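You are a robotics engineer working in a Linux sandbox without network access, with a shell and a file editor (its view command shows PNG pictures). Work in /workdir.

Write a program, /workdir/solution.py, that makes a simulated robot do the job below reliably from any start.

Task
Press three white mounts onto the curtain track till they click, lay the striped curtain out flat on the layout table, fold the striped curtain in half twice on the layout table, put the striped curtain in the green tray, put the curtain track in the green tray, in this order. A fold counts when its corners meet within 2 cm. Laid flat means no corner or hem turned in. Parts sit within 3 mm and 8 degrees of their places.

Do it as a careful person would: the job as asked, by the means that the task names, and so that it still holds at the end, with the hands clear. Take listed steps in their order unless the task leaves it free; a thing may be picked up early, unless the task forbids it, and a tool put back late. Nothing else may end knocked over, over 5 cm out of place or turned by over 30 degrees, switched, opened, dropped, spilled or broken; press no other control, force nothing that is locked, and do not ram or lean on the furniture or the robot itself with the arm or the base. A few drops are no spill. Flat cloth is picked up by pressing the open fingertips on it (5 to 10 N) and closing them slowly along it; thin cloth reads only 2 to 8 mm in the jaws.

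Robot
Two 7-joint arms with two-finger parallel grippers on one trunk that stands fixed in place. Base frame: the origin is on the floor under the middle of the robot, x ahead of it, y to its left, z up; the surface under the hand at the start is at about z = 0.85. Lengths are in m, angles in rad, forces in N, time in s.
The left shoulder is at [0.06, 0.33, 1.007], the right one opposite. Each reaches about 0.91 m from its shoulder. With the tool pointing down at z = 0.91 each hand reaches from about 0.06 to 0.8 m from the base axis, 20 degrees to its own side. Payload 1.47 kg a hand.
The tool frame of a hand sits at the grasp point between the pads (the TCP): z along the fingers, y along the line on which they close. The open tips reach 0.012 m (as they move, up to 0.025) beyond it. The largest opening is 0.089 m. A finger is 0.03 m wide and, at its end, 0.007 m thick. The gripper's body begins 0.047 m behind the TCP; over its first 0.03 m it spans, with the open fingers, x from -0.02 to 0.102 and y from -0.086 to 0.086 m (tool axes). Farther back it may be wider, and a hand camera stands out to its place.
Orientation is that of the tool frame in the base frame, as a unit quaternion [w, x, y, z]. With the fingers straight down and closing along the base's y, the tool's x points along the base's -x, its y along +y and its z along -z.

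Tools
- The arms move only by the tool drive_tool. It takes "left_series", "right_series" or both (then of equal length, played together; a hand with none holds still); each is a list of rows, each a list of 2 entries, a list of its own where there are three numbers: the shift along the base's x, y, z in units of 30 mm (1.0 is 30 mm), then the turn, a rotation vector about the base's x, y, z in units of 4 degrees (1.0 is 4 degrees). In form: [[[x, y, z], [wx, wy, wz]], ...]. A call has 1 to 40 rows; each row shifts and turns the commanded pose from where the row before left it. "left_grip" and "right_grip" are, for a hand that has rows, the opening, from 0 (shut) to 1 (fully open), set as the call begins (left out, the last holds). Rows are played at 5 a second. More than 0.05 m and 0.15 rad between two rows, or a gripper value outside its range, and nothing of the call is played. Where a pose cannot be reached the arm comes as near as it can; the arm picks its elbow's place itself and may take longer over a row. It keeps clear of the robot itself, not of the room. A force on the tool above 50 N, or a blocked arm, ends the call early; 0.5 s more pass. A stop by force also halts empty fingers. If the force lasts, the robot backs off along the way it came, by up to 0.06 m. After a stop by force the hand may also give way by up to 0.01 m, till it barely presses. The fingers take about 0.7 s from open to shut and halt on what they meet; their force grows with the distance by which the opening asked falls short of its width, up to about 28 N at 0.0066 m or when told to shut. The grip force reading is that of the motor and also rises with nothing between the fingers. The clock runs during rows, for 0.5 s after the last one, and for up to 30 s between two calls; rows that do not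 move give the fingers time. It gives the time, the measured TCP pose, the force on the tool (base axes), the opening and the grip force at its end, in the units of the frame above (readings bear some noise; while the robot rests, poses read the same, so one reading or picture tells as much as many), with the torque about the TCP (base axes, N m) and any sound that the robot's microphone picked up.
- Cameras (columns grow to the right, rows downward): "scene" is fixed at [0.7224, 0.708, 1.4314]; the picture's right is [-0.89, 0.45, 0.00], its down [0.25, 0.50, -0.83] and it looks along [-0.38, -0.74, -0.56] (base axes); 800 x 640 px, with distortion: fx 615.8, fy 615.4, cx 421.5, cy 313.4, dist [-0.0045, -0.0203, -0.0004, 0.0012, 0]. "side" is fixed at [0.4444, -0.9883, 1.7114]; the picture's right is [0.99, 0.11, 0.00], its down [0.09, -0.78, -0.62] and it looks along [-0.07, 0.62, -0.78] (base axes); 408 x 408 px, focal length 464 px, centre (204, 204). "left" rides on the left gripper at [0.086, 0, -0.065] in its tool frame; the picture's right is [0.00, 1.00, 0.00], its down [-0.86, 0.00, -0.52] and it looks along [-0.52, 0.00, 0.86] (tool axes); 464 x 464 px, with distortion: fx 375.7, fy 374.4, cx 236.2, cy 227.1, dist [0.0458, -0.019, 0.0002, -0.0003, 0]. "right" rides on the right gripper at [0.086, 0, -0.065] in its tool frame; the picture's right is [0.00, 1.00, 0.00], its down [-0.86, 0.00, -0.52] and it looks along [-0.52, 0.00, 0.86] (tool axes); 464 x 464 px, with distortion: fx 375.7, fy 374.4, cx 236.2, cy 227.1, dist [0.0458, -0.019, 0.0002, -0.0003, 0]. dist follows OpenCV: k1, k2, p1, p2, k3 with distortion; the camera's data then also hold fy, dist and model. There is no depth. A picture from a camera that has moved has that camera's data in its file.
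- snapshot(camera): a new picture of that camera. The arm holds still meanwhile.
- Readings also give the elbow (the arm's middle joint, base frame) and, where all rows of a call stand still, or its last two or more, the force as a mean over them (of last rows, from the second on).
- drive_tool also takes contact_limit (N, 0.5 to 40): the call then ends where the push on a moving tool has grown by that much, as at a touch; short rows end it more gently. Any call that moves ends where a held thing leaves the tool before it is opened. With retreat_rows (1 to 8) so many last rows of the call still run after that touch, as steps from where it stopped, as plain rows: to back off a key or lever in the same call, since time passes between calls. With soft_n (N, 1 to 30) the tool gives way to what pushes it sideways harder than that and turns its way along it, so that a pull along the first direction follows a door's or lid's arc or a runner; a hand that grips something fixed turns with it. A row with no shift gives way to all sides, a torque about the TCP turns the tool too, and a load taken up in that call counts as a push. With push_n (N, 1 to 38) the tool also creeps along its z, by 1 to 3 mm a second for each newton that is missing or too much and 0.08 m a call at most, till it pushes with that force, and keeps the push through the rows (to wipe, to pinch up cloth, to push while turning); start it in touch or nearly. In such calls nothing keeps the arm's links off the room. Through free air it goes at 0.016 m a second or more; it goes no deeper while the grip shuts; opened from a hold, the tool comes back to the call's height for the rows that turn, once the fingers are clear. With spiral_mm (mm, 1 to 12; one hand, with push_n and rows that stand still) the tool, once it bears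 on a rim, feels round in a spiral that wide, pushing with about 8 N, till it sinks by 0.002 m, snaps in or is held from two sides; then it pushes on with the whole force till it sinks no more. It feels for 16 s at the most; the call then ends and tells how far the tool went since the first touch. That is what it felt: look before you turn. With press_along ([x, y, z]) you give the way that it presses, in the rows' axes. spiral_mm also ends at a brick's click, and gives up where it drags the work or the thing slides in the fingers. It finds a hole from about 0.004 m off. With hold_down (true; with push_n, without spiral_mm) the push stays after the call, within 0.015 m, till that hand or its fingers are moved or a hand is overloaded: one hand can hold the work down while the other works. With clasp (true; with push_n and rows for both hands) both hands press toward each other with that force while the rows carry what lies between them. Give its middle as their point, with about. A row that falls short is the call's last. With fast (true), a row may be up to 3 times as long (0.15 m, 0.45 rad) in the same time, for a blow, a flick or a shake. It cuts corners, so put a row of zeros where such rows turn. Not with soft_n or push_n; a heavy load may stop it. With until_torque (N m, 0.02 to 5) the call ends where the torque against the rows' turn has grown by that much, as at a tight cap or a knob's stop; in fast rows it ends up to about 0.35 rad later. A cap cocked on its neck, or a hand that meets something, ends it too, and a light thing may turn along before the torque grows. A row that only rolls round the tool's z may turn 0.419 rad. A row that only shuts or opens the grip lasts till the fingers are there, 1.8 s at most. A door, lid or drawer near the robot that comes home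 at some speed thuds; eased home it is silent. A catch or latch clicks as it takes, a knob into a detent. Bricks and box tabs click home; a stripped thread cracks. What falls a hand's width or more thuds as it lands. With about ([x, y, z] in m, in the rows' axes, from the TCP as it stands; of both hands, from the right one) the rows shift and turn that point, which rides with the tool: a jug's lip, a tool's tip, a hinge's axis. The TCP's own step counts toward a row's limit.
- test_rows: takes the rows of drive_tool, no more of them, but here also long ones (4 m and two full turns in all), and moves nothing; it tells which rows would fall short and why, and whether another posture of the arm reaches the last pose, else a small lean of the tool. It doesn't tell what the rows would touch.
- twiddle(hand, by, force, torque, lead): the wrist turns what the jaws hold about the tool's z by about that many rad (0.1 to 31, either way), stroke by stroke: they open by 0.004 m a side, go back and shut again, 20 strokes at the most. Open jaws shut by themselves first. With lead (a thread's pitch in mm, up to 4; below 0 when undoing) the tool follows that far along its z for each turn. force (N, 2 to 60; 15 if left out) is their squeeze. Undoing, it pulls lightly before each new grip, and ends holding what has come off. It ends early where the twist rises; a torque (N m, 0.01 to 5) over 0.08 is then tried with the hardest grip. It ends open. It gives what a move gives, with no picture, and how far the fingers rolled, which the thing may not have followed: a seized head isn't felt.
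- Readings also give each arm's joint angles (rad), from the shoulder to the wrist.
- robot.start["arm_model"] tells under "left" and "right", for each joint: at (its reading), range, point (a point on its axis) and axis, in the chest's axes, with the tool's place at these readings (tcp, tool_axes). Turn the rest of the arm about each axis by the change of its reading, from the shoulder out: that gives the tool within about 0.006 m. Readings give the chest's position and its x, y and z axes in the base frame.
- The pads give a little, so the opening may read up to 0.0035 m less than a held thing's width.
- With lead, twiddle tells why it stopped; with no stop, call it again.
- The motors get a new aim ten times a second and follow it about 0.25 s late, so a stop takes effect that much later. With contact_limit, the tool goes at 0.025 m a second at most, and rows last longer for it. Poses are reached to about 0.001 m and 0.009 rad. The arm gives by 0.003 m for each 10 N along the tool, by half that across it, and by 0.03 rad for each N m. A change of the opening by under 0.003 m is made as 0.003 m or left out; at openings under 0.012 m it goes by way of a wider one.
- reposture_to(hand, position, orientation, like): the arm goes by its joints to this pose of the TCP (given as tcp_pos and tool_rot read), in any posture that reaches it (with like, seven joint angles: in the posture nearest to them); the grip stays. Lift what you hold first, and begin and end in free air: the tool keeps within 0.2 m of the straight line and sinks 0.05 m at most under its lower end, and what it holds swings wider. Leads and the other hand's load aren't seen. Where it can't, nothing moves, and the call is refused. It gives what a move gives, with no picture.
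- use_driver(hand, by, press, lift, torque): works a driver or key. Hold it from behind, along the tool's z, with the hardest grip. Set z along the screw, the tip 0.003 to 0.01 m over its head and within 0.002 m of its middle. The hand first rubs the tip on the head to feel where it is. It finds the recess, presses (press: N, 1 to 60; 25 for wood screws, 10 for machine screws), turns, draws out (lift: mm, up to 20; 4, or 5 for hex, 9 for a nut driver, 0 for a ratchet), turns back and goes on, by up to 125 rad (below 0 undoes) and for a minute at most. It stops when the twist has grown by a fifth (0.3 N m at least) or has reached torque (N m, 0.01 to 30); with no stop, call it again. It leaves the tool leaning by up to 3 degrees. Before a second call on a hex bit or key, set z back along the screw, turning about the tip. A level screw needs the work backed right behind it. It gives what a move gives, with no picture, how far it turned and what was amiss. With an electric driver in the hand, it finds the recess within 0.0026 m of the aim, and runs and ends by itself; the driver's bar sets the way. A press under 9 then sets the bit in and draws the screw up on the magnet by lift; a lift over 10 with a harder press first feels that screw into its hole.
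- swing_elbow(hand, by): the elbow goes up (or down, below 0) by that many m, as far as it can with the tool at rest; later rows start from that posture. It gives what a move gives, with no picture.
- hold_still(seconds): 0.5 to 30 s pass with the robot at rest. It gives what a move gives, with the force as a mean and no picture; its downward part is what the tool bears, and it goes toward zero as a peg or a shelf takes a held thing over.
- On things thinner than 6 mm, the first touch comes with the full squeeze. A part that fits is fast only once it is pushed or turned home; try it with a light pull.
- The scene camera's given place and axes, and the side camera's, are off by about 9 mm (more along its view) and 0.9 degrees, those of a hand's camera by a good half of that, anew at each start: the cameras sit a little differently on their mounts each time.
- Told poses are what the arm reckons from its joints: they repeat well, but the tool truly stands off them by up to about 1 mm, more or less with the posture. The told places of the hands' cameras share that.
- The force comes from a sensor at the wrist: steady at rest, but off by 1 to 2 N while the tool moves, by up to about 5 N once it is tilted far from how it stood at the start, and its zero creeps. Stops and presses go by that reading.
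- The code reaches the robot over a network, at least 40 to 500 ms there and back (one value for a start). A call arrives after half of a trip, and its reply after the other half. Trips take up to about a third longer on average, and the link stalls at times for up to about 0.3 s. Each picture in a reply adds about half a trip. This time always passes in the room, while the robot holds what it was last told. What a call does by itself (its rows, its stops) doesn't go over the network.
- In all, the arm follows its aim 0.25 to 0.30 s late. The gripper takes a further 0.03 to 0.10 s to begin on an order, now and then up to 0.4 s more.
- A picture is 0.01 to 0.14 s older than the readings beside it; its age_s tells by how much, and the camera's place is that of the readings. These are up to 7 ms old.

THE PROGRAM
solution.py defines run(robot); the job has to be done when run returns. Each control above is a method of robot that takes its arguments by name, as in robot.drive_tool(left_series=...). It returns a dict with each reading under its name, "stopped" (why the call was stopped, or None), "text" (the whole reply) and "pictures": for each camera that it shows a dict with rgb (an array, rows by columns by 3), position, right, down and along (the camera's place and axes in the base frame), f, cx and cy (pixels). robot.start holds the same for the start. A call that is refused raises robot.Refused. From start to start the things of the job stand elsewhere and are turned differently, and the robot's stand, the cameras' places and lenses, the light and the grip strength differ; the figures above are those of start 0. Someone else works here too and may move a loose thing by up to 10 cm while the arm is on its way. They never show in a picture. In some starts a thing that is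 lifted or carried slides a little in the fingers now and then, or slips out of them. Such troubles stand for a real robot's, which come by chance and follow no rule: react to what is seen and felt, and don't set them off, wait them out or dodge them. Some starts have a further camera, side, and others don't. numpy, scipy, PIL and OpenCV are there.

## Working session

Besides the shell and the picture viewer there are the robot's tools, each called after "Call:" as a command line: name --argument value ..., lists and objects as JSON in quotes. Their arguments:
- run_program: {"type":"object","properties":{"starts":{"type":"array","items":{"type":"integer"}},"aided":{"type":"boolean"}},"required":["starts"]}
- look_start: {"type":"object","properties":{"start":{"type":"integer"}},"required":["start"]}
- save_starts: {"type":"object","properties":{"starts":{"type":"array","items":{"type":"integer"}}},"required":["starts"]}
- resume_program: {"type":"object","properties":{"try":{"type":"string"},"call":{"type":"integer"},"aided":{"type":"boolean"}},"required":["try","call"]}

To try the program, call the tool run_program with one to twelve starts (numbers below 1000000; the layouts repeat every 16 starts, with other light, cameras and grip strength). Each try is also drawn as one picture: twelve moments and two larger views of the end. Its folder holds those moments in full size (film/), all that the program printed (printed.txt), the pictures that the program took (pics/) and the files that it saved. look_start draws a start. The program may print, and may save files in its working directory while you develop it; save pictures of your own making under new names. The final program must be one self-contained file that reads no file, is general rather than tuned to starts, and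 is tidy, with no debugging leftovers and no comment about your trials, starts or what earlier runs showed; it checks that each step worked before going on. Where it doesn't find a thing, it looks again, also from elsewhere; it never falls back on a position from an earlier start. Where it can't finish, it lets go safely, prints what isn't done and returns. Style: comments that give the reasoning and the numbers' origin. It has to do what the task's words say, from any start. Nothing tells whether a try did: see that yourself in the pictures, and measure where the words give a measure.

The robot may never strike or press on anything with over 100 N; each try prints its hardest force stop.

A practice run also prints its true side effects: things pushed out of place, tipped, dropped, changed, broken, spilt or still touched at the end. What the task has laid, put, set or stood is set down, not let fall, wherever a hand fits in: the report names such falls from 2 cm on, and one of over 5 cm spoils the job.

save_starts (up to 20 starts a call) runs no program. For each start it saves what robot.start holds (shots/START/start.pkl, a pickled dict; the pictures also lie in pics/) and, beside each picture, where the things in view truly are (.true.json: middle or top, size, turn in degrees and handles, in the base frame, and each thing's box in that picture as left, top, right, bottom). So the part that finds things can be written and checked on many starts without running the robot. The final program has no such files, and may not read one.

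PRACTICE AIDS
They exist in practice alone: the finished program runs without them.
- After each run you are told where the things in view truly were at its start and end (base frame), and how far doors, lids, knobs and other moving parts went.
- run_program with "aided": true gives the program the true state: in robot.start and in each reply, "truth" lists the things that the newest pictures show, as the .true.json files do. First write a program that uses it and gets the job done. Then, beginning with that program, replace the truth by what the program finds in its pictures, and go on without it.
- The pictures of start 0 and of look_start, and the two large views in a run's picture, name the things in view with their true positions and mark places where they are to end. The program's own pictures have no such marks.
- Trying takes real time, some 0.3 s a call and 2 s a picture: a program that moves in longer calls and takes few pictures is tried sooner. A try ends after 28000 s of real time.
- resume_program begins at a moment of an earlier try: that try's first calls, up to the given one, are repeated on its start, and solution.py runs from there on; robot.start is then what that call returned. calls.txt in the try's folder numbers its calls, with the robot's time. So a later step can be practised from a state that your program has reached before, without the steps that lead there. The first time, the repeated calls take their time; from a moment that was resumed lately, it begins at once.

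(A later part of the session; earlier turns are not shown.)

```bash
cd /workdir; cat prog/70_curtain.py
```

```text
# ---------------------------------------------------------------------------------- the curtain

PINCH_Z = TABLE + 0.029     # the fingertips are just above flat cloth
OPENING, STEER, TOW, TWIST, SIDED, SHIFT = (0.037, 0.058), 0.12, 0.024, (-0.2, 0), 1, 0.0


@dataclass
class Pinch:
    """Where the jaws end up. The inner finger stays put while the outer one comes in from the
    side `outward` and gathers an arch of cloth; with no such side both fingers move."""
    pose: Pose
    outward: np.ndarray = (0.0, 0.0)
    opening: float = 0.04
    # For a pinch at one end of an edge:
    along: np.ndarray = None        # the direction in which that edge leaves its corner
    inward: np.ndarray = None       # and that of the other edge
    corner: np.ndarray = None
    bite: tuple = (0.0007, 0.02)    # what the shut jaws should read

    @staticmethod
    def across(corner, k, deep):
        """Across a corner, for its edge k: from the bare table, or deep with both fingers on the cloth."""
        along, inward = corner.edges[k], corner.edges[1 - k]
        outward = -(along + inward) / norm(along + inward)
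        return Pinch(Pose(at_height(corner.xy - (0.058 if deep else 0.034) * outward, PINCH_Z), heading(normal(outward))),
                     outward, 0.04, along, inward, corner.xy)

    @staticmethod
    def astride(end, along, aside, opening, side=0, twist=0.0):
        """Astride a line that is to become a crease, that far from its end. If only one finger is
        to move, `side` is 1 for that on the left of `along` and -1 for the other."""
        end, yaw = end - side * opening / 2 * normal(along), heading(along) + twist
        return Pinch(Pose(at_height(end + aside * along, PINCH_Z), yaw), side * normal(unit(yaw)),
                     opening, along, normal(along), end)

    def inset(self):
        """How far the jaws are from the corner: along the edge, and into the cloth."""
        return np.linalg.solve(np.array([self.along, self.inward]).T, self.pose.p[:2] - self.corner)

    def slant(self):
        """The angle between the jaws and the edge."""
        return math.asin(min(abs(self.outward @ self.along), 1))

    def opened(self, gap):
        return self.pose.shifted(np.multiply(self.outward, gap / 2))


@dataclass
class Edge:
    """An edge of the curtain as two hands carry it."""
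    middle: np.ndarray      # between the two TCPs
    direction: float        # from the right hand to the left
    gap: float
    trail: float            # 1: the cloth lies to the left of that direction, -1: right, 0: hangs

    def moved(self, ahead, height, trail):
        """Shifted to the right of its direction, which as a rule is away from the robot, with the
        fingertips that high."""
        return replace(self, trail=trail, middle=at_height(
            self.middle[:2] - ahead * normal(unit(self.direction)), TABLE + TIP + height))


@dataclass
class Hold:
    """A way for the two hands to take an edge by its corners."""
    pinches: dict
    turns: dict         # half turns by which each hand differs from having its camera outside
    length: float       # of the edge
    drop: float         # of the cloth, from that edge to the opposite one
    cost: float

    def insets(self):
        return np.array([self.pinches[hand].inset() for hand in HANDS])

    def free(self):
        """The length of cloth that hangs from the jaws."""
        return self.drop - self.insets()[:, 1].mean()

    def gap(self):
        return norm(self.pinches['left'].pose.p - self.pinches['right'].pose.p)

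    def pose(self, hand, edge):
        """The jaws are parallel to cloth that hangs, and turn back to their slant as it trails."""
        side, pinch, across = SIDE[hand], self.pinches[hand], unit(edge.direction)
        deeper, swing = pinch.inset()[1] - self.insets()[:, 1].mean(), edge.trail * PI / 2
        offset = at_height(side * edge.gap / 2 * across + deeper * math.sin(swing) * normal(across), -deeper * math.cos(swing))
        return within_reach(hand, Pose(edge.middle + offset, edge.direction + PI * (side > 0)
                                       + side * edge.trail * pinch.slant() + PI * self.turns[hand]))

    def through(self, *edges):
        return {hand: [self.pose(hand, edge) for edge in edges] for hand in HANDS}


def holds(pinches, length, drop, cost=0.0):
    """The ways in which both arms can take these two pinches and then hold them side by side."""
    for pair in (dict(zip(HANDS, pinches)), dict(zip(HANDS, pinches[::-1]))):
        turn = wrap(PI / 2 - heading(pair['left'].corner - pair['right'].corner))
        taken, turns = {}, {}
        for hand, pinch in pair.items():
            # The edge has to end up running straight across to the other hand.
            hanging = Pose([0.3, 0.14 * SIDE[hand], 0.9], PI / 2 + PI * (hand == 'left'))
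            change = wrap(2 * (heading(pinch.along) - pinch.pose.yaw)) / 2 + turn \
                + wrap(-SIDE[hand] * PI / 2 - heading(pinch.along) - turn)
            for extra in (PI, 0):
                start = legal(hand, replace(pinch.pose, yaw=pinch.pose.yaw + extra))
                count = round((start.yaw + change - hanging.yaw) / PI)
                end = replace(hanging, yaw=hanging.yaw + PI * count)
                if feasible(hand, start, replace(pinch, pose=start).opened(pinch.opening), end) \
                        and abs(legal(hand, end).yaw - end.yaw) < 1 and (hand not in turns or count % 2 == 0):
                    taken[hand], turns[hand] = replace(pinch, pose=start), count
        if len(turns) == 2 and abs(turn) < 1.9:
            yield Hold(taken, turns, length, drop, cost + 0.2 * abs(turn))


class CurtainWork:
    """Laying out, folding and stowing the striped curtain."""

    def __init__(self, arms, table):
        self.arms, self.table = arms, table
        self.near = table.plan.xy[table.to_curtain == 0].mean(0)
        self.handled = False

    def look(self):
        """The curtain from above, with the hands clear of it."""
        for attempt in range(4):
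            hand = 'left' if self.near[1] > -0.12 else 'right'
            self.arms.travel({hand: overhead((np.clip(self.near[0] - 0.08, 0.32, 0.46), self.near[1]), 1.33)})
            pictures = [self.arms.look(hand)]
            if not self.handled:    # the surveys do not always reach the table's edge
                self.table.edge = min(self.table.edge, Table(pictures).edge)
            cloth = Cloth(pictures, self.near, self.table)
            if not cloth.found:
                cloth = Cloth(self.arms.survey(attempt), (0.5, 0), self.table)
            if cloth.found:
                self.near = cloth.centre
                if cloth.whole or attempt:
                    return cloth
        raise GiveUp('the curtain is nowhere to be seen')

    # -- handling cloth

    def holding(self, hands):
        return all(0.0007 < self.arms.width(hand) < 0.02 for hand in hands)

    def work_jaws(self, pinches, shares, force):
        """Open or shut the jaws in steps, pressing on the table, with the inner fingers at rest."""
        for share in shares:
            gap = share * max(pinch.opening for pinch in pinches.values())
            self.arms.move({hand: pinch.opened(gap).z(self.arms.pose(hand).p[2]) for hand, pinch in pinches.items()},
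                           gap, push_n=force)

    def pinch(self, pinches, forces=(7, 10, 10)):
        """Take the cloth. A hand that gets none tries again, wider and with the next force,
        while the other holds on, for every pinch leaves a crease."""
        arms, todo = self.arms, pinches
        for hand, pinch in pinches.items():
            pinch.pose = legal(hand, pinch.pose)
        for attempt, force in enumerate(forces):
            opening = max(pinch.opening for pinch in todo.values())
            poses = {hand: pinch.opened(opening) for hand, pinch in todo.items()}
            if attempt:
                arms.move({hand: pose.up(0.03) for hand, pose in poses.items()}, opening, rest=1)
            elif not arms.travel({hand: pose.z(0.945) for hand, pose in poses.items()}, opening):
                return False
            arms.move(poses, step=0.03)
            arms.stay(todo, rest=2, push_n=force)
            self.work_jaws(todo, (0.75, 0.5, 0.25, 0), force)
            arms.move({hand: arms.pose(hand).up(0.008) for hand in todo}, rest=2)
            todo = {hand: pinch for hand, pinch in todo.items() if not pinch.bite[0] < arms.width(hand) < pinch.bite[1]}
            if not todo:
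                self.handled = True
                return True
            if attempt + 1 == len(forces):
                break
            if self.holding(todo):
                self.unpinch(todo, force)
            arms.move({hand: arms.pose(hand).up(0.03) for hand in todo})
            for pinch in todo.values():
                pinch.pose, pinch.opening = pinch.opened(-0.008), pinch.opening + 0.008
        self.unpinch(pinches, force)
        arms.rise()
        return False

    def unpinch(self, pinches, force=4):
        """Press on the cloth, and let the opening fingers stroke the arches flat."""
        self.arms.move({hand: pinch.opened(0) for hand, pinch in pinches.items()})
        self.arms.stay(pinches, rest=2, push_n=force)
        self.work_jaws(pinches, (0.33, 0.67, 1), force)

    def release(self, hands):
        """Open wide, so that the arch in the jaws can spread, and lift the hands away."""
        self.arms.stay(hands, 0.06)
        self.arms.rise()

    def spread(self, hold, edge):
        """Undo the pinches of an edge that has been drawn out."""
        pinches = {}
        for hand in HANDS:
            pose = hold.pose(hand, edge).z(PINCH_Z)
            closing = normal(unit(pose.yaw))
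            pinches[hand] = Pinch(pose, -closing * np.sign(edge.trail * normal(unit(edge.direction)) @ closing),
                                  hold.pinches[hand].opening / 2 + 0.04)
        self.unpinch(pinches)
        self.arms.rise()

    def lead(self, paths, **options):
        """Move the held cloth; if it slips from a hand, lower it and let go."""
        self.arms.move(paths, step=0.03, **options)
        if self.holding(paths):
            return True
        self.arms.move({hand: self.arms.pose(hand).at([0.5, self.arms.pose(hand).p[1], PINCH_Z + 0.02]) for hand in paths})
        self.release(paths)
        return False

    def hang(self, hold, y, gap):
        """Lift the held cloth till it hangs free, just beyond the table's near edge."""
        top = Edge(np.array([self.table.edge, y, 0]), PI / 2, gap, 0).moved(-0.045, hold.free() + 0.03, 0)
        if hold.free() < 0.25:
            paths = {hand: [self.arms.pose(hand).z(top.middle[2])] for hand in HANDS}
        else:   # the arms get that high only near the robot
            paths = {hand: [self.arms.pose(hand).z(0.95), hold.pose(hand, top.moved(0.11, hold.free() - 0.03, 0))]
                     for hand in HANDS}
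        self.near = np.array([self.table.edge + 0.2, y])
        return top if self.lead({hand: paths[hand] + [hold.pose(hand, top)] for hand in HANDS}, rest=2) else None

    def comb(self, hold, top, path):
        """Let the cloth's end down past the table's edge and draw it along the path. Set down on
        the top, a hem that curls the wrong way would turn under; the edge combs it out."""
        return self.lead(hold.through(top, top.moved(0, hold.free() - 0.04, 0))) and self.lead(hold.through(*path))

    # -- laying out

    def drag(self, cloth):
        """Draw the heap out by the right end of its tape, which frees the two left corners."""
        ends = cloth.tape_ends()
        start = ends[0] if ends else cloth.centre
        if self.pinch({'left': Pinch(Pose(at_height(start, PINCH_Z), PI / 2), opening=0.035)}):
            here = self.arms.pose('left')
            if self.lead({'left': [here.z(0.905), here.at(at_height(self.far_side('left'), 0.905))]}):
                self.release(['left'])

    def far_side(self, hand):
        """The farthest that this hand can draw the curtain toward the other's side. The corners
        that trail come to lie 0.17 m nearer and 0.13 m farther than the hand."""
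        return max(grid([self.table.edge + 0.21], np.arange(-0.24, -0.165, 0.01) * SIDE[hand]),
                   key=lambda xy: min(self.table.room(xy[None]), 0.06) + 0.1 * abs(xy[1])
                   + min(reach_room(hand, Pose(at_height(xy, CLEAR), 0)), 0.01))

    def shake_out(self, cloth, attempt):
        """Lift the curtain by one corner till its folds fall open, and draw it out sideways.
        The jaws open so little that they get the top layer alone."""
        ways = [(2 * corner.clear + corner.taped + (hand == 'left') * 1.5, hand, pinch)
                for corner in cloth.corners() for hand in HANDS for half_turn in (0, PI)
                for pinch in [Pinch.across(corner, 0, True)]
                for pinch.pose in [replace(pinch.pose, yaw=pinch.pose.yaw + half_turn)]
                if feasible(hand, pinch.pose, pinch.opened(0.04))]
        if not ways:
            return self.drag(cloth)
        _, hand, pinch = max(ways, key=lambda way: way[0])
        pinch.opening = 0.03
        if not self.pinch({hand: pinch}):
            return
        outward = np.array([0.0, -SIDE[hand]])
        end = legal(hand, Pose(at_height(self.far_side(hand) - 0.025 * outward, PINCH_Z),
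                               pinch.pose.yaw + heading(outward) - heading(pinch.outward)))
        top = Pose([self.table.edge + 0.16, end.p[1] + 0.44 * SIDE[hand], TABLE + TIP + 0.42], end.yaw + 0.3 * SIDE[hand])
        self.near = (top.p + end.p)[:2] / 2
        if self.lead({hand: [pinch.pose.z(0.95), top]}, rest=3) and self.lead({hand: [end.shifted(-0.12 * outward).up(0.04), end.up(0.012)]}):
            self.unpinch({hand: Pinch(end, outward, 0.055)})
            self.arms.rise()

    def pull_aside(self, track):
        """Move the heap by 8 cm, to where there is most room."""
        cloth = self.look()
        shift = max(ring(0, 0.08), key=lambda shift: min(self.table.room(cloth.outline + shift),
                                                         track.distance(cloth.outline + shift).min()))
        if self.pinch({'left': Pinch(Pose(at_height(cloth.centre, PINCH_Z), PI))}):
            lifted = self.arms.pose('left').z(CLEAR)
            if self.lead({'left': [lifted, lifted.shifted(shift).z(0.92)]}):
                self.release(['left'])

    @staticmethod
    def lay_holds(cloth):
        """Ways to lift the curtain by an edge; a straight, short edge is the best."""
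        for a, b, doubt in cloth.edges():
            short = a.taped != b.taped
            length, drop = (CLOTH_SHORT, CLOTH_LONG) if short else (CLOTH_LONG, CLOTH_SHORT)
            if norm(b.xy - a.xy) < length + 0.025:
                pinches = [Pinch.across(a, 0, short or not a.clear), Pinch.across(b, 1, not (short and b.clear))]
                for hold in holds(pinches, length, drop, doubt + (not short)):
                    if hold.pinches['right'].corner is a.xy:    # else the edge would be turned over
                        yield hold

    def lay(self, hold):
        """Draw the curtain over the table's edge and out, so that it trails flat behind."""
        arms, full = self.arms, hold.length - hold.insets()[:, 0].sum()
        top = self.pinch(hold.pinches) and self.hang(hold, 0, max(min(hold.gap(), full) - 0.012, 0.2))
        if top:
            arms.move(hold.through(replace(top, gap=full + 0.02)), contact_limit=3)
            top.gap = (arms.pose('left').p - arms.pose('right').p)[1] - 0.004
            end = top.moved(0.1 + hold.free(), 0.014, 1)
            if self.comb(hold, top, [end.moved(-0.24, 0.07, 0.5), end]):
                self.spread(hold, end)

    def lay_flat(self, fresh):
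        """The curtain lying flat, where it can be folded. `fresh`: it has not been folded yet."""
        laid = not fresh
        for attempt in range(14):
            cloth = self.look()
            flaw = cloth.flaw()
            if flaw < 0.016 + 0.001 * attempt and self.fold_holds(cloth, 0):
                return cloth
            # A corner that is turned in stays so if it is pinched, so what has been laid out
            # once already is taken only by corners that are beyond doubt.
            ways = [hold for hold in self.lay_holds(cloth) if not laid or hold.cost < 1.5 and flaw < 0.08]
            laid = self.handled and bool(ways)
            if laid:
                self.lay(min(ways, key=lambda hold: hold.cost))
            elif self.handled:
                self.shake_out(cloth, attempt)
            else:
                self.drag(cloth)
        raise GiveUp('the curtain does not lie flat')

    # -- folding

    @staticmethod
    def fold_holds(cloth, folds):
        """Ways to take the curtain by the line that halves its long sides."""
        box = cloth.quadrangle()[0]
        a, b, c, d = np.roll(box, int(norm(box[1] - box[0]) < norm(box[2] - box[1])), 0)
        long, short = (b - a + c - d) / 2, (c + d - a - b) / 2
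        middle, along = box.mean(0), normal(long) / norm(long)
        if folds == 0:      # a pucker near one end would mislead the outline, but not the stripes
            right, left = (cloth.between_stripes(middle + way * 0.36 * short, long / norm(long)) for way in (-1, 1))
            middle, along = (left + right) / 2, (left - right) / norm(left - right)
        length = abs(short @ along)
        # With a camera between them the hands have to be 0.175 apart.
        aside = min((length - 0.172) / 2, 0.018)
        if folds == 0:
            pinches = [Pinch.astride(middle - way * length / 2 * along, way * along, aside, OPENING[0]) for way in (1, -1)]
        else:
            along = along * np.sign(along[0])
            pinches = [Pinch.astride(middle - length / 2 * along - SHIFT * normal(along), along, aside, OPENING[1], -SIDED, TWIST[0]),
                       Pinch.astride(middle + length / 2 * along, -along, aside, OPENING[1], SIDED, TWIST[1])]
            pinches[0].bite = 0.0026, 0.006
        return [hold for hold in holds(pinches, length, norm(long) / 2 - 0.02) if hold.turns['left'] == 0 or not folds]

    def fold(self, hold, y, turn):
        """Lift the curtain by its middle, so that the halves hang side by side, and draw it out
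        flat again. No finger comes near the corners, so they lie as they hung. On the way it is
        steered to the right by `turn`."""
        arms, free = self.arms, hold.free()
        top = self.pinch(hold.pinches, (7,)) and self.hang(hold, y, hold.gap())
        if not top:
            return
        path = [top.moved(0.05, free - 0.04, 0)]
        step = 0.047 if turn else (free + 0.07) / 7
        for k, height in enumerate(np.linspace(free - 0.04, 0.014, 8)[1:]):
            bend = turn / 12 * (k < 6)
            ahead = replace(path[-1], direction=path[-1].direction - bend).moved(step, height, 0)
            path.append(replace(ahead, direction=ahead.direction - bend))
        if self.comb(hold, top, path):
            arms.stay(HANDS, 0.025)
            arms.rise()
            self.near = path[-1].moved(-free / 2, 0, 0).middle[:2]

    def fold_twice(self, cloth):
        """Fold the flat curtain; returns it as it then lies, and whether that is right."""
        for folds, (y, turn) in enumerate(((0, 0), (STEER, PI / 2) if STEER else (0.04, 0))):
            for _ in range(3):      # a pinch that takes nothing leaves it as it was
                ways = self.fold_holds(cloth, folds)
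                if ways:
                    self.fold(min(ways, key=lambda hold: hold.cost), y, turn)
                cloth = self.look()
                if cloth.flaw(folds) > 0.04:
                    break
            if not self.well_folded(cloth, folds + 1):
                return cloth, False
        return cloth, True

    # -- stowing

    def tray(self):
        for attempt in range(3):
            pictures = look_at_tray(self.arms) + (self.arms.survey(attempt) if attempt else [])
            tray = find_tray(pictures, (0.46, -0.48))
            if tray:
                return tray
        raise GiveUp('the tray is nowhere to be seen')

    def tow(self, cloth, tray):
        """Draw the packet by the middle of its second crease over the rim and into the tray.
        It stays low and under tension all the way; if it hung, its layers would part."""
        box = cloth.quadrangle()[0]
        sides = [(box[k - 1], box[k]) for k in range(4) if norm(box[k] - box[k - 1]) > norm(box[k - 1] - box[k - 2])]
        a, b = max(sides, key=lambda side: sum(side) @ (1, -1))
        inward = normal(b - a) / norm(b - a)
        if not self.pinch({'right': Pinch(Pose(at_height((a + b) / 2 + TOW * inward, PINCH_Z), heading(a - b)), -inward, TOW + 0.016)}):
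            return
        start = self.arms.pose('right')
        way = 0.4 * norm(start.p[:2] - tray.across(0.14))
        # A Bezier curve that sets out square to the crease and comes in square to the tray's side.
        knots = np.array([start.p[:2], start.p[:2] - way * inward, tray.across(0.14 + way), tray.across(0.14)])
        points = [np.array([(1 - t) ** 3, 3 * t * (1 - t) ** 2, 3 * t * t * (1 - t), t ** 3]) @ knots
                  for t in np.linspace(0, 1, 12)[1:]] + [tray.across(v) for v in np.linspace(0.11, -0.085, 8)]
        path, tail = [], start.p[:2] + 0.1 * inward
        for xy in points:
            # The packet follows like a trailer, and the jaws turn with it.
            tail = xy + 0.1 * (tail - xy) / norm(tail - xy)
            height = np.interp((xy - tray.centre) @ normal(unit(tray.angle)),
                               [-0.085, 0.03, 0.1, 0.17, 0.24], [0.02, 0.055, 0.085, 0.085, 0.02])
            path.append(Pose(at_height(xy, TABLE + TIP + height), start.yaw + wrap(heading(tail - xy) - heading(inward))))
        if self.lead({'right': path[:6]}) and self.lead({'right': path[6:16]}) and self.lead({'right': path[16:]}):
            self.release(['right'])
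        self.near = self.arms.pose('right').p[:2] + (0, 0.08)

    def stow(self, cloth):
        """Bring the packet into the tray; returns it as it then lies, and whether it is in."""
        for _ in range(3):
            tray = self.tray()
            self.tow(cloth, tray)
            cloth = self.look()
            if self.tray().holds(cloth.outline):
                return cloth, True
            if cloth.flaw(2) > 0.035:
                break
        return cloth, False
```

```bash
cd /workdir; cat prog/80_run.py; cat dev/build.sh dev/wrap.py dev/common.py dev/var21.py dev/var20.py
```

```text
# ---------------------------------------------------------------------------------- the job

def run(robot):
    arms = Arms(robot)
    try:
        arms.calibrate()
        track = TrackWork(arms)
        curtain = CurtainWork(arms, track.park_track())
        place = curtain.into_tray(curtain.fold_twice(curtain.lay_flat()))
        track.into_tray(place)
        print('Done.')
    except GiveUp as trouble:
        print(f'Not done: {trouble}.')
    arms.travel({})
#!/bin/bash
# usage: build.sh [variant file]
cd /workdir
python3 - "$1" <<'PY'
import sys, glob
s = ''.join(open(f).read() for f in sorted(glob.glob('prog/*.py')))
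w = open('dev/wrap.py').read().replace('#VARIANTS', open(sys.argv[1]).read() if sys.argv[1] else '')
open('solution.py', 'w').write(s + w)
compile(s + w, 'solution.py', 'exec')
PY
python3 -m pyflakes solution.py 2>/dev/null | head


# ======================= DEV WRAPPER (not part of the final program)
import os, time, traceback, builtins, functools
_LOG = open('log.txt', 'w')
START = int(os.getcwd().split('start')[-1]) if 'start' in os.getcwd() else 0
def log(*a):
    _LOG.write(' '.join(str(x) for x in a) + '\n'); _LOG.flush()
np.set_printoptions(precision=4, suppress=True, legacy='1.25')
class _Proxy:
    def __init__(s, r): s.r = r; s.start = r.start; s.Refused = r.Refused; s.n = 0; s.clock = r.start.get('clock', 0); s.truth = r.start.get('truth')
    def __getattr__(s, name):
        def f(**kw):
            t = time.time(); r = getattr(s.r, name)(**kw); s.n += 1
            opts = {k: (round(v, 2) if isinstance(v, float) else v) for k, v in kw.items() if not k.endswith('series') and k not in ('position', 'orientation', 'like')}
            rows = [f'{k[0]}{len(v)}' for k, v in kw.items() if k.endswith('series')]
            extra = [l[:150] for l in r['text'].split('\n') if not l.startswith(('left', 'right', 'chest', 'clock', 'taken', 'stopped'))]
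            line = f'[{s.n} {name[:5]} {" ".join(rows)} {opts} t={r.get("clock", s.clock):.0f} real {time.time() - t:.0f}] {(r["stopped"] or "")[:90]} {" ".join(extra)}'
            s.clock = r.get('clock', s.clock)
            if 'left_tcp_pos' in r:
                for h in HANDS:
                    if r[h + '_tcp_pos'][2] < 0.96 or r[h + '_grip_force'] > 5 or r['stopped']:
                        line += f' | {h[0]} {r[h + "_tcp_pos"]} F{r[h + "_contact_force"]} w{r[h + "_grip_width"]} gf{r[h + "_grip_force"]}'
            log(line)
            if 'left_elbow' in r and name != 'snapshot': log('   J', *[f"{h[0]} {np.round(r[h + '_joint angles'], 1).tolist()} e{np.round(r[h + '_elbow'], 2).tolist()}" for h in HANDS])
            if r.get('truth'):
                s.truth = r['truth']
                for t in r['truth']:
                    if t['name'] == 'striped curtain': log('   T curtain', t['own_corners'], 'top', t['top_z'], 'open', t['lies_open'])
                log('   T', *[f"{t['name'][-5:]} {t['centre']} y{t.get('yaw')} t{t.get('tilt')};" for t in r['truth'] if t['name'] in ('track mount', 'curtain track')])
            return r
        return f
def _trace(cls, *names):
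    for name in names:
        def deco(fn, name=name):
            @functools.wraps(fn)
            def g(*a, **k):
                log('>', name, *[x for x in a[1:] if isinstance(x, (str, int, float, Pose, Track))]); r = fn(*a, **k)
                if isinstance(r, (bool, Track, np.ndarray, tuple)) or cls is None: log('<', name, r)
                if isinstance(r, Scene): log('< scene', r.track, 'loose', [(m.head[:2].round(4).tolist(), *([] if m.upright() else [m.axis.round(2).tolist()])) for m in r.loose], 'bare', r.bare, 'edge', r.table.edge)
                if isinstance(r, Cloth):
                    q = r.quadrangle(); log('< cloth', 'flaw %.3f' % r.flaw(), 'rag %.3f' % q[1], 'box', q[0].round(3).tolist(), 'corners', [(c.xy.round(3).tolist(), int(c.taped), int(c.clear)) for c in r.corners()])
                return r
            return g
        if cls is None: globals()[name] = deco(globals()[name])
        elif hasattr(cls, name): setattr(cls, name, deco(getattr(cls, name)))
def resumed(robot, name):
    import pickle
    errors, d = pickle.load(open(f'/workdir/runs/{name}/state.pkl', 'rb'))
    table = Table.__new__(Table); table.__dict__.update(d); table.plan = Plan.__new__(Plan); table.plan.__dict__.update(d['plan'])
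    arms = Arms(robot); arms.errors = errors; arms.clicks = 3
    if 'left_tcp_pos' not in arms.readings: arms.call('hold_still', seconds=0.5)
    return arms, table
def counter():
    n = int(open('/workdir/dev/counter').read()); open('/workdir/dev/counter', 'w').write(str(n + 1)); return n
def see(arms, text=''):
    arms.call('snapshot', camera='scene')
    for t in arms.readings.get('truth') or []:
        if t['name'] == 'striped curtain': 
            c = np.array(t['own_corners']); print(text, (c * 1000).round().astype(int).tolist(), t['top_z'], t['lies_open'], 'gaps', [int(1000 * norm(c[i] - c[j])) for i in range(4) for j in range(i) if norm(c[i] - c[j]) < 0.1]); return c
#VARIANTS
_trace(TrackWork, 'survey', 'move_track', 'take', 'fit_one', 'stand_mount', 'seat', 'press', 'press_all', 'into_tray', 'right_mount')
_trace(CurtainWork, 'look', 'pinch', 'drag', 'lay', 'fold', 'spread', 'tow', 'shake_out', 'pull_aside', 'lay_flat', 'unfold')
_trace(None, 'find_stud', 'find_held_mount', 'find_tray')
_run = run
def run(robot):
    global PROXY
    PROXY = _Proxy(robot)
    try: _run(PROXY)
    except Exception: log(traceback.format_exc()); print(traceback.format_exc()[-300:])
    log('END cpu', time.process_time())
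class Late(Exception): pass
def close(self, cloth, z):
    self.arms.travel({'left': overhead((cloth.centre[0] - 0.03, cloth.centre[1]), z)}); self.arms.look('left')
def cs():
    return np.array([t for t in PROXY.truth if t['name'] == 'striped curtain'][0]['own_corners'])
def gaps(name):
    if not PROXY.truth: return
    c = cs(); g = [int(1000 * norm(c[i] - c[j])) for i in range(4) for j in range(i) if norm(c[i] - c[j]) < 0.12]
    d = str(((c[1:] - c[0])[:, :2] * 1000).round().astype(int).tolist()).replace(' ', '')
    print(f'{name} {max(g) if len(g) == 6 else g}', d if len(g) == 6 else '', end='; '); log('GAPS', name, g, d); return g
_call = Arms.call
def call(self, *a, **k):
    if PROXY.clock > LIMIT: raise Late()
    return _call(self, *a, **k)
Arms.call = call
LIMIT = 300
for _n in ('drag', 'lay', 'shake_out', 'unpinch'):
    def _d(fn, n=_n):
        def g(*a, **k): print(n[0], end=''); return fn(*a, **k)
        return g
    setattr(CurtainWork, _n, _d(getattr(CurtainWork, _n)))
def quick_clear(arms, work):
    scene = work.survey(); edge = scene.table.edge
    for m in list(scene.loose):
        if m.head[0] < edge + 0.53 and abs(m.head[1]) < 0.3:
            ways = sorted(work.mount_grasps(scene, [m]), key=lambda w: w[0])
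            if not ways: continue
            _, hand, _, yaw, pitch, shift, _ = ways[0]; g = legal(hand, m.grasp(yaw, pitch, shift))
            arms.travel({hand: g.drawn_back(0.06)}, 0.06); arms.move({hand: g}); arms.stay([hand], 0, rest=2)
            arms.move({hand: [g.z(0.97), legal(hand, g.at([edge - 0.06, 0.1 * SIDE[hand], 0.97]))]}, step=0.07, turn=0.28, fast=True); arms.stay([hand], 0.06)
            scene.loose.remove(m)
    for _ in range(3):
        o = scene.track.outline()
        if (o[:, 1] < -0.23).all() or (o[:, 0] > edge + 0.53).all(): break
        places = [Track(xy, angle) for xy in grid(np.arange(0.5, 0.75, 0.01), (-0.41,)) for angle in (PI / 2 - 0.2, PI / 2, PI / 2 + 0.2)]
        place = max(places, key=lambda place: min(scene.room(place.outline(), track=False), 0.06) - 0.01 * place.centre[0])
        work.move_track(scene, place, detour=(-0.045, 0.28))
        scene = Scene(arms.survey(), work.first)
    return scene.table
class Late(Exception): pass
def close(self, cloth, z):
    self.arms.travel({'left': overhead((cloth.centre[0] - 0.03, cloth.centre[1]), z)}); self.arms.look('left')
def cs():
    return np.array([t for t in PROXY.truth if t['name'] == 'striped curtain'][0]['own_corners'])
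def gaps(name):
    if not PROXY.truth: return
    c = cs(); g = [int(1000 * norm(c[i] - c[j])) for i in range(4) for j in range(i) if norm(c[i] - c[j]) < 0.12]
    d = str(((c[1:] - c[0])[:, :2] * 1000).round().astype(int).tolist()).replace(' ', '')
    print(f'{name} {max(g) if len(g) == 6 else g}', d if len(g) == 6 else '', end='; '); log('GAPS', name, g, d); return g
_call = Arms.call
def call(self, *a, **k):
    if PROXY.clock > LIMIT: raise Late()
    return _call(self, *a, **k)
Arms.call = call
LIMIT = 300
for _n in ('drag', 'lay', 'shake_out', 'unpinch'):
    def _d(fn, n=_n):
        def g(*a, **k): print(n[0], end=''); return fn(*a, **k)
        return g
    setattr(CurtainWork, _n, _d(getattr(CurtainWork, _n)))
def quick_clear(arms, work):
    scene = work.survey(); edge = scene.table.edge
    for m in list(scene.loose):
        if m.head[0] < edge + 0.53 and abs(m.head[1]) < 0.3:
            ways = sorted(work.mount_grasps(scene, [m]), key=lambda w: w[0])
            if not ways: continue
            _, hand, _, yaw, pitch, shift, _ = ways[0]; g = legal(hand, m.grasp(yaw, pitch, shift))
            arms.travel({hand: g.drawn_back(0.06)}, 0.06); arms.move({hand: g}); arms.stay([hand], 0, rest=2)
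            arms.move({hand: [g.z(0.97), legal(hand, g.at([edge - 0.06, 0.1 * SIDE[hand], 0.97]))]}, step=0.07, turn=0.28, fast=True); arms.stay([hand], 0.06)
            scene.loose.remove(m)
    for _ in range(3):
        o = scene.track.outline()
        if (o[:, 1] < -0.23).all() or (o[:, 0] > edge + 0.53).all(): break
        places = [Track(xy, angle) for xy in grid(np.arange(0.5, 0.75, 0.01), (-0.41,)) for angle in (PI / 2 - 0.2, PI / 2, PI / 2 + 0.2)]
        place = max(places, key=lambda place: min(scene.room(place.outline(), track=False), 0.06) - 0.01 * place.centre[0])
        work.move_track(scene, place, detour=(-0.045, 0.28))
        scene = Scene(arms.survey(), work.first)
    return scene.table
def well_folded(self, cloth, folds):
    log('> checked', folds); close(self, cloth, 1.15 if folds == 1 else 1.07); gaps(f'F{folds}')
    return cloth.flaw(folds) < 0.05
CurtainWork.well_folded = well_folded
def stroke(arms, cloth):
    box = cloth.quadrangle()[0]; c = cs()[:, :2]
    x, y = c[1][0] + 0.045, box[:, 1].min()
    pose = legal('right', Pose([x, y + 0.02, 0.93], 0)); arms.travel({'right': pose}, 0)
    for h in (0.009, 0.006, 0.004):
        p = pose.z(TABLE + TIP + h)
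        arms.move({'right': [p, p.shifted((0, 0.035)), p.shifted((0, 0.035)).up(0.025), p.up(0.025)]}, step=0.012); gaps(f's{h}')
STARTS = list(range(32, 44))
def run(robot):
    global OPENING, SIDED, SHIFT, TOW, LIMIT, K, TWIST
    K = STARTS.index(START)
    arms = Arms(robot); arms.calibrate(); work = TrackWork(arms); LIMIT = 160
    try:
        curtain = CurtainWork(arms, quick_clear(arms, work)); print('t%d;' % PROXY.clock, end=' '); LIMIT = PROXY.clock + 215
        d = dict(curtain.table.__dict__); d['plan'] = dict(d['plan'].__dict__)
        import pickle; pickle.dump((arms.errors, d), open('state.pkl', 'wb'))
        w, TWIST, SIDED = ((0.058, (-0.2, 0), 1), (0.05, (-0.2, 0.2), 1), (0.068, (-0.2, 0.2), 1), (0.058, (-0.25, 0.25), 0))[K % 4]; OPENING = 0.037, w
        TOW = (0.024, 0.034, 0.044)[K % 3]
        print(w, TWIST, SIDED, TOW, end=' '); log('VAR', w, TWIST, SIDED)
        cloth = curtain.lay_flat(True); print(' flaw %.3f' % cloth.flaw(), end='; ')
        cloth, ok = curtain.fold_twice(cloth); print('t%d' % PROXY.clock, end='; ')
        if ok:
            if K // 4 != 1: stroke(arms, cloth); cloth = curtain.look()
            curtain.tow(cloth, curtain.tray()); gaps('tray'); cloth = curtain.look(); print('t%d' % PROXY.clock)
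    except GiveUp as t: print('Not done', t)
    except Late: return print('late')
# one-sided F2, nudge trials, tow
class Late(Exception): pass
def close(self, cloth, z):
    self.arms.travel({'left': overhead((cloth.centre[0] - 0.03, cloth.centre[1]), z)}); self.arms.look('left')
def gaps(name):
    t = [t for t in PROXY.truth or [] if t['name'] == 'striped curtain']
    if t:
        c = np.array(t[0]['own_corners']); g = [int(1000 * norm(c[i] - c[j])) for i in range(4) for j in range(i) if norm(c[i] - c[j]) < 0.12]
        print(f'{name} {g}', end='; '); return g
def well_folded(self, cloth, folds):
    log('> checked', folds); close(self, cloth, 1.15 if folds == 1 else 1.07)
    log('FOLD', folds, gaps(f'F{folds}'))
    return cloth.flaw(folds) < 0.05
CurtainWork.well_folded = well_folded
_call = Arms.call
def call(self, *a, **k):
    if PROXY.clock > LIMIT: raise Late()
    return _call(self, *a, **k)
Arms.call = call
LIMIT = 300
for _n in ('drag', 'lay', 'shake_out', 'unpinch'):
    def _d(fn, n=_n):
        def g(*a, **k): print(n[0], end=''); return fn(*a, **k)
        return g
    setattr(CurtainWork, _n, _d(getattr(CurtainWork, _n)))

def cs():
    return np.array([t for t in PROXY.truth if t['name'] == 'striped curtain'][0]['own_corners'])[:, :2]
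def report(name, before):
    d = ((cs() - before) * 1000).round().astype(int).tolist(); log('NUDGE', name, d); print('\n  ', name, str(d).replace(' ', ''), end=' '); gaps('')
def stroke(arms, force, pin, back=0.06):
    c = cs(); at = c[1] + (0.03, -back - 0.025)
    pose = Pose(at_height(at, PINCH_Z + 0.002), 0)
    goals = {'right': pose.z(0.93)}
    if pin: goals['left'] = Pose(at_height(c[1] + (0.18, -0.05), 0.93), PI)
    arms.travel(goals, 0)
    if pin:
        arms.move({'left': legal('left', goals['left'].z(PINCH_Z + 0.004))}); arms.stay(['left'], rest=2, push_n=6, hold_down=True)
    pose = legal('right', pose)
    arms.move({'right': pose.up(0.004)}); arms.stay(['right'], rest=2, push_n=force)
    arms.move({'right': arms.pose('right').shifted((0, 0.02))}, step=0.005, push_n=force)
    arms.rise(0.92); report(f'stroke {force} {pin}', c)
def shift(W, opening, press):
    arms = W.arms; c = cs(); at = c[1] + (0.025, -0.04)
    p = Pinch(legal('right', Pose(at_height(at, PINCH_Z), 0)), opening=opening)
    arms.travel({'right': p.pose.z(0.93)}, opening); arms.move({'right': p.pose.up(0.006)}); arms.stay(['right'], rest=2, push_n=4)
    W.work_jaws({'right': p}, (0.5, 0), 4); arms.move({'right': arms.pose('right').up(0.006)}, rest=2); w = arms.width('right'); report(f'pinched {opening} w{w}', c)
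    arms.move({'right': arms.pose('right').shifted((0, 0.012))}, rest=1); report('moved', c)
    if press:
        p.pose = p.pose.shifted((0, 0.012)).up(0.004); W.unpinch({'right': p}, 2)
    else: arms.stay(['right'], opening + 0.01)
    arms.rise(0.92); report(f'released {press}', c)
STARTS = [3, 7, 13, 14, 16, 17, 18, 20, 22, 24, 25, 26]
def run(robot):
    global OPENING, SIDED, SHIFT, TOW, LIMIT, K, TWIST
    K = STARTS.index(START)
    arms = Arms(robot); arms.calibrate(); work = TrackWork(arms)
    try:
        curtain = CurtainWork(arms, work.park_track()); print('parked at %d;' % PROXY.clock, end=' '); LIMIT = min(PROXY.clock + 280, 500)
        d = dict(curtain.table.__dict__); d['plan'] = dict(d['plan'].__dict__)
        import pickle; pickle.dump((arms.errors, d), open('state.pkl', 'wb'))
        w, TWIST, SHIFT = ((0.038, 0, 0.005), (0.038, -0.3, 0.005), (0.058, -0.2, 0.005), (0.038, -0.3, 0))[K % 4]; OPENING = 0.037, w
        print(w, TWIST, SHIFT, end=' '); log('VAR', w, TWIST, SHIFT)
        cloth = curtain.lay_flat(True); print(' flaw %.3f' % cloth.flaw(), end='; ')
        cloth, ok = curtain.fold_twice(cloth); print('t%d' % PROXY.clock, end='; ')
        if ok:
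            if K % 3 == 0: stroke(arms, 1.5, False); stroke(arms, 3, True, 0.03)
            if K % 3 == 1: shift(curtain, 0.026, K % 2); stroke(arms, 1.5, True)
            if K % 3 == 2: stroke(arms, 3, False, 0.02); shift(curtain, 0.032, K % 2)
            cloth, ok = curtain.stow(curtain.look()); gaps('tray'); print(ok, 't%d' % PROXY.clock)
    except GiveUp as t: print('Not done', t)
    except Late: return print('late')
```

```bash
cd /workdir/dev; cat cv.py; cat ls.py; cat mock.py; cat g1.py; python3 ls.py 067_start35 -c | cut -c1-220 | head -120
```

```text
# cv.py size run:n,n ... : top views of the curtain with true corners
from off import *
ims = []; half = float(sys.argv[1]); W = int(os.environ.get('W', 280))
for spec in sys.argv[2:]:
    run, ns = spec.split(':'); a, b = run.split('.'); run = f'{int(a):03d}_start{b}'; ev = {e['n']: e for e in events(run)}
    for n in ns.split(','):
        e = ev[min(k for k in ev if k >= int(n))]; p = epic(e)
        pl = Plan([p], TABLE + 0.002, 0.003, p.position[:2], 0.4); c = pl.xy[largest(pl.closed(orange(pl), 0.03))]; c = (c.min(0) + c.max(0)) / 2
        pl = Plan([p], TABLE + 0.003, 2 * half / W, c, half); im = plan_rgb(pl, [p], TABLE + 0.003)
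        if e['curtain'] is not None:
            for q, col in zip(e['curtain'], [(255, 0, 0), (0, 255, 0), (255, 0, 255), (255, 255, 0)]): cv2.circle(im, px(pl, q[:2]), 2, col, -1)
        ims.append(tag(flip(im), p.name))
mont(ims, '/workdir/view/m.png', 1400 // W)
# compact log: ls.py run [from_call to_call] ; flags: -a all calls, -c curtain truth only
import sys, re
args = [a for a in sys.argv[1:] if not a.startswith('-')]; fl = ''.join(a for a in sys.argv[1:] if a.startswith('-'))
lo, hi = (int(args[1]), int(args[2])) if len(args) > 2 else (0, 9999)
n = 0; last = {}
def short(l):
    l = re.sub(r'array\(|np\.float64\(|Pose\(p=|Track\(centre=|\)|lean=|angle=|\'', '', l)
    l = re.sub(r'(\d\.\d{4})\d+', r'\1', l); l = re.sub(r'\[-?0\.,? +-?0\.\]', '', l)
    l = re.sub(r'stopped in row \d+ \((\w)\w+ hand: ', r'STOP \1 ', l); l = l.replace('the force on the tool changed by as much as was asked; the c', 'touch').replace('the force on the tool changed by as much as was asked; the', 'touch')
    l = re.sub(r' real \d+', '', l); l = re.sub(r'(left|right)_grip', 'g', l); l = re.sub(r' +', ' ', l).replace(' 0.', ' .').replace('[0.', '[.').replace('-0.', '-.').replace('w0.', 'w.').replace(', ', ' ')
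    return l
for l in open(f'/workdir/runs/{args[0]}/log.txt'):
    l = l.rstrip()
    m = re.match(r'\[(\d+) ', l)
    if m: n = int(m.group(1))
    if l.startswith('   J') and 'j' not in fl: continue
    if l.startswith('   T'):
        key = 'c' if 'T curtain' in l else 'm'
        v = [float(x) for x in re.findall(r'-?\d+\.\d+', re.sub(r'y-?[\d.]+', '', l))] + [int(t) / 5000 for t in re.findall(r' t(\d+);', l)]
        if key in last and len(last[key]) == len(v) and max([abs(a - b) for a, b in zip(v, last[key])] + [0]) < 0.0025: continue
        if 'a' not in fl and not pending: continue
        last[key] = v
        if lo <= n <= hi and not ('c' in fl and key == 'm') and not ('m' in fl and key == 'c'): print('  ', short(re.sub(r' y-?[\d.]+ t0;', ';', l).replace('mount ', '')))
        continue
    if m:
        pending = 'snaps' in l or 'stopped' in l or 'heard' in l
        if 'a' not in fl and not ('heard' in l or ('stopped' in l and 'changed by as much' not in l)): continue
        l = re.sub(r'\| [lr] \[[^\]]*, 1\.\d+\] F\[[^\]]*\] w[\d.]+ gf[0-4]\.\d', '', l)
    if l.startswith(('> survey', '> find', '> look', '< take True', '< pinch True', 'PRESSVAR', '< seat True', '> inspect', '< inspect')): continue
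    if lo <= n <= hi: print(f'{n}' if not m else '', short(l)[:330])
from t21 import *
class Mock(Arms):
    def __init__(s): s.P = {h: legal(h, PARK[h]) for h in HANDS}; s.w = dict.fromkeys(HANDS, OPEN); s.pics = []; s.say = True
    def pose(s, h): return s.P[h]
    def width(s, h): return max(s.w[h], 0.002)
    def unwind(s, *a): pass
    def look(s, h): return s.pics.pop(0) if s.pics else s.pic
    def move(s, paths, opening=None, **k):
        n = max(len(p) if isinstance(p, list) else 1 for p in paths.values())
        for i in range(n):
            t = ''
            for h, p in paths.items():
                p = p[i] if isinstance(p, list) else p; s.P[h] = p
                t += f' {h[0]} {(p.p * 1000).round().astype(int).tolist()} yaw {p.yaw:.2f} room {yaw_room(h, p):.2f} {reach_room(h, p):.3f}' + (' ILLEGAL' if abs(legal(h, p).yaw - p.yaw) > 1 else '') + (' lean' if norm(p.lean) else '')
            if s.say: print(t, '' if opening is None else round(opening, 3))
        for h in paths:
            if opening is not None: s.w[h] = opening
def cloth_at(spec):
    run, n = spec.split(':'); a, b = run.split('.'); run = f'{int(a):03d}_start{b}'; e = {e['n']: e for e in events(run)}[int(n)]; p = epic(e); T = table_of(run)
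    arms = Mock(); arms.pic = p; W = CurtainWork(arms, T); c = Cloth([p], e['curtain'][:, :2].mean(0), T); W.near = c.centre
    return W, c, e
import sys, re, ast, glob, numpy as np
np.set_printoptions(legacy='1.25')
for f in sorted(glob.glob('/workdir/runs/06*_start*/log.txt') + glob.glob('/workdir/runs/05[89]_start*/log.txt')):
    out = []; pend = False; ev = ''
    for l in open(f):
        if l.startswith(('> lay', '> drag', '> shake', '> fold ')) and not l.startswith('> lay_flat'): ev += l[2]; pend = l.startswith('> lay')
        if l.startswith('   T curtain'): c = np.array(ast.literal_eval(l[l.index('[['):l.index(']]') + 2]))[:, :2]
        if l.startswith('< cloth') and pend:
            pend = False
            s = [np.linalg.norm(c[i] - c[i - 1]) for i in (1, 2, 3, 0)]
            if min(s[0], s[2]) > 0.395 and min(s[1], s[3]) > 0.31:
                u = (c[0] - c[1] + c[3] - c[2]) / 2; v = (c[0] - c[3] + c[1] - c[2]) / 2
                out.append(f'{ev}: g={u @ v / np.linalg.norm(u) / np.linalg.norm(v):.3f} {np.round(np.array(s) * 1000).astype(int).tolist()}')
    if out and (len(out) > 1 or not out[0].startswith('dl:') or '067' in f): print(f.split('/')[-2], *out)
    T curtain [[.503 .311 .851] [.395 .213 .851] [.615 .116 .851] [.593 .3 .851]] top .906 open .25
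16 < scene [ .7466 -.1773] 1.8089 loose [([.7384 .1714], ([.5244 -.1392], ([.639 -.1336],] bare [-1 0 1] edge .25
 [22 drive l1 {g: .67} t=34] heard: thud
 [30 drive r1 {g: .67} t=49] heard: thud thud
 [36 drive r1 {g: .67} t=62] heard: thud
36 > move_track [ .74 -.41] 1.7707
39 > take right [ .7356 -.1408 .8806] yaw=-4.4742 [.1458 .0354] .018 .032
53 VAR .058 (-.25 .25 0
53 > lay_flat True
55 < cloth flaw .224 rag .027 box [[.414 .197] [.575 .058] [.6 .272] [.43 .339]] corners [([.395 .216] 0 0 ([.587 .081] 1 0 ([.618 .276] 1 0 ([.596 .297] 1 0 ([.499 .337] 0 0 ([.407 .272] 0 0]
55 > drag
55 > pinch
    T curtain [[.465 .143 .851] [.405 .064 .851] [.505 -.245 .851] [.672 .016 .851]] top .889 open .46
71 < cloth flaw .159 rag .021 box [[.403 .001] [.455 -.259] [.689 .021] [.425 .167]] corners [([.46 -.248] 1 0 ([.675 .016] 1 1 ([.446 .159] 0 0]
71 > lay
71 > pinch
    T curtain [[.21 .118 1.219] [.196 .128 .875] [.194 -.189 .885] [.215 -.127 1.224]] top 1.26 open .1
86 > spread
    T curtain [[.661 .121 .853] [.309 .175 .851] [.29 -.149 .851] [.702 -.163 .852]] top .873 open .95
96 < cloth flaw .026 rag .016 box [[.288 -.148] [.71 -.166] [.693 .164] [.313 .181]] corners [([.291 -.148] 1 1 ([.704 -.163] 1 1 ([.311 .177] 0 1]
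96 > shake_out 2
96 > pinch
    T curtain [[.475 .042 .851] [.395 .037 .856] [.477 -.213 .851] [.367 .114 .851]] top .885 open .32
115 < cloth flaw .206 rag .022 box [[.382 -.153] [.479 -.224] [.508 .168] [.366 .193]] corners [([.479 -.215] 1 1 ([.497 .158] 0 0 ([.43 .199] 0 0 ([.382 .176] 0 0]
115 > shake_out 3
115 > pinch
    T curtain [[.467 .07 .851] [.399 .025 .854] [.43 -.231 .854] [.36 .122 .856]] top .88 open .34
134 < cloth flaw .225 rag .026 box [[.389 -.219] [.486 -.193] [.503 .152] [.353 .194]] corners [([.429 -.228] 1 0 ([.495 .142] 0 0 ([.438 .189] 0 0 ([.361 .125] 1 0]
134 > shake_out 4
134 > pinch
    T curtain [[.483 .076 .851] [.419 .02 .852] [.455 -.24 .851] [.38 .133 .852]] top .879 open .33
153 < cloth flaw .181 rag .025 box [[.397 -.111] [.493 -.299] [.524 .181] [.379 .178]] corners [([.456 -.238] 1 0 ([.523 .137] 0 0 ([.482 .191] 0 0 ([.384 .14] 1 0]
153 > shake_out 5
153 > pinch
164 END cpu 11.2966
```

```bash
cd /workdir/dev; python3 ls.py 067_start37 -c | cut -c1-200 | grep -v '> pinch' | tail -n +8; python3 ls.py 067_start39 -c | cut -c1-200 | grep -v '> pinch'| tail -n +8;  W=280 python3 cv.py 0.28 67.35:55,71,96,115,134 67.37:50,66,91,110,129 67.39:50,66,91,110,129
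```

```text
37 > take right [ .6373 -.0245 .8785] yaw=-4.9661 .018 .042
51 VAR .05 (-.2 .2 1
51 > lay_flat True
53 < cloth flaw .165 rag .020 box [[.142 -.14] [.379 -.051] [.27 .167] [.099 .098]] corners [([.099 .003] 1 0 ([.119 -.052] 0 0 ([.144 -.126] 1 0 ([.378 -.021] 1 1 ([.285 .169] 0 1 ([.19 .143] 0 0 ([.
53 > drag
    T curtain [[.424 .06 .851] [.139 .033 .741] [.16 -.241 .741] [.396 -.227 .851]] top .872 open .68
69 < cloth flaw .101 rag .033 box [[.106 -.251] [.41 -.273] [.428 .055] [.125 .055]] corners [([.112 -.232] 1 0 ([.15 -.261] 1 0 ([.364 -.272] 1 0 ([.423 .06] 0 1 ([.152 .079] 1 0 ([.106 -.022] 1 0 ([
69 > lay
84 > spread
    T curtain [[.603 .159 .851] [.206 .082 .851] [.268 -.244 .851] [.525 -.102 .851]] top .868 open .92
92 < cloth flaw .050 rag .033 box [[.268 -.25] [.616 -.152] [.627 .17] [.205 .083]] corners [([.268 -.244] 1 1 ([.57 -.175] 1 0 ([.607 .162] 0 1 ([.207 .083] 0 1]
92 > shake_out 2
    T curtain [[.401 .201 .851] [.374 -.019 .851] [.327 -.228 .852] [.255 .111 .853]] top .89 open .35
111 < cloth flaw .204 rag .027 box [[.253 -.146] [.342 -.23] [.395 .209] [.236 .173]] corners [([.347 -.228] 0 0 ([.373 -.018] 0 0 ([.409 .125] 0 0 ([.402 .204] 0 1 ([.229 .139] 0 0]
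111 > shake_out 3
    T curtain [[.369 -.253 .851] [.372 .109 .851] [.274 -.004 .855] [.353 -.017 .863]] top .885 open .32
139 < cloth flaw .252 rag .019 box [[.341 -.264] [.395 -.214] [.421 .149] [.252 .148]] corners [([.369 -.251] 0 0 ([.373 .156] 0 0 ([.269 .134] 0 0]
139 > lay
    T curtain [[.12 -.147 1.147] [.137 .117 1.137] [.118 .23 .935] [.089 -.134 .917]] top 1.176 open .11
152 > spread
    T curtain [[.534 -.181 .851] [.495 .133 .851] [.243 .242 .851] [.229 -.146 .864]] top .867 open .85
160 < cloth flaw .045 rag .025 box [[.198 -.167] [.505 -.193] [.515 .195] [.239 .247]] corners [([.206 -.14] 1 0 ([.237 -.172] 1 0 ([.534 -.183] 0 1 ([.537 .109] 0 0 ([.243 .243] 1 1]
160 > shake_out 5
 [170 drive l34 {} t=295] STOP l the held thing left the tool; the commanded pose is now the | l [.2969 .2106 1.12] F[-.6 -.2 .4] w.0 gf12.6 
    T curtain [[.503 -.148 .851] [.412 .171 .851] [.231 .283 .854] [.217 -.043 .864]] top .878 open .63
171 END cpu 11.1835
50 < cloth flaw .205 rag .021 box [[.385 .229] [.575 .162] [.586 .377] [.378 .422]] corners [([.362 .303] 0 0 ([.575 .183] 1 0 ([.589 .354] 1 0 ([.554 .397] 1 0 ([.429 .428] 0 0]
50 > drag
    T curtain [[.378 .165 .851] [.372 .04 .851] [.497 -.195 .855] [.57 .076 .852]] top .889 open .37
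66 < cloth flaw .128 rag .017 box [[.391 -.101] [.469 -.29] [.572 .081] [.358 .175]] corners [([.466 -.249] 1 0 ([.573 .022] 1 0 ([.558 .088] 0 0 ([.378 .163] 0 1 ([.357 .062] 0 0]
66 > lay
99 < pinch False
    T curtain [[.379 .159 .851] [.372 .04 .851] [.502 -.178 .857] [.544 .085 .85]] top .889 open .36
101 < cloth flaw .199 rag .017 box [[.41 -.167] [.501 -.255] [.551 .097] [.349 .173]] corners [([.352 .061] 0 1 ([.481 -.237] 1 0 ([.539 .095] 0 0 ([.378 .159] 0 1]
101 > shake_out 2
    T curtain [[.414 -.064 .852] [.506 -.052 .851] [.504 .121 .858] [.435 .037 .851]] top .891 open .27
121 < cloth flaw .217 rag .020 box [[.361 -.114] [.499 -.241] [.544 .099] [.417 .068]] corners [([.354 -.088] 0 0 ([.497 -.203] 0 0 ([.544 .033] 1 0 ([.548 .091] 1 0 ([.399 .059] 1 0]
121 > lay
 [122 drive l11 r11 {fast: True g: .45 g: .45} t=197] STOP l the force on the tool passed its limit at 61 N (the reading stops so far: 1 the hardest at 61 N | r [.5019 -.0084 .9676] F[.2 -1.6 -.2] w.0
 [126 drive l3 r3 {} t=203] STOP l the arm was blocked (hand on the other arm; the commanded p stops so far: 2 the hardest at 61 N | l [.4309 .0564 .9688] F[.1 .0 .2] w.0363 gf0.0 | r [.5227 .0244 .96
 [127 drive l3 r3 {} t=204] STOP l the arm was blocked (hand on the other arm; the commanded p stops so far: 3 the hardest at 61 N | l [.4327 .0586 .9674] F[-.4 1.8 .9] w.0363 gf0.0 | r [.5241 .0244 .
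127 < pinch False
129 < cloth flaw .223 rag .021 box [[.359 -.111] [.498 -.24] [.548 .123] [.419 .063]] corners [([.354 -.087] 0 0 ([.495 -.201] 0 0 ([.542 .033] 1 0 ([.549 .085] 1 0 ([.507 .121] 1 1 ([.403 .062] 1 0]
129 > shake_out 4
    T curtain [[.525 .204 .851] [.42 .098 .851] [.37 -.174 .851] [.415 -.005 .851]] top .881 open .42
149 < cloth flaw .178 rag .024 box [[.37 -.207] [.518 -.204] [.565 .208] [.407 .158]] corners [([.374 -.179] 0 0 ([.423 -.217] 1 0 ([.492 -.2] 1 0 ([.524 .205] 0 1]
149 > shake_out 5
176 END cpu 10.8346
```

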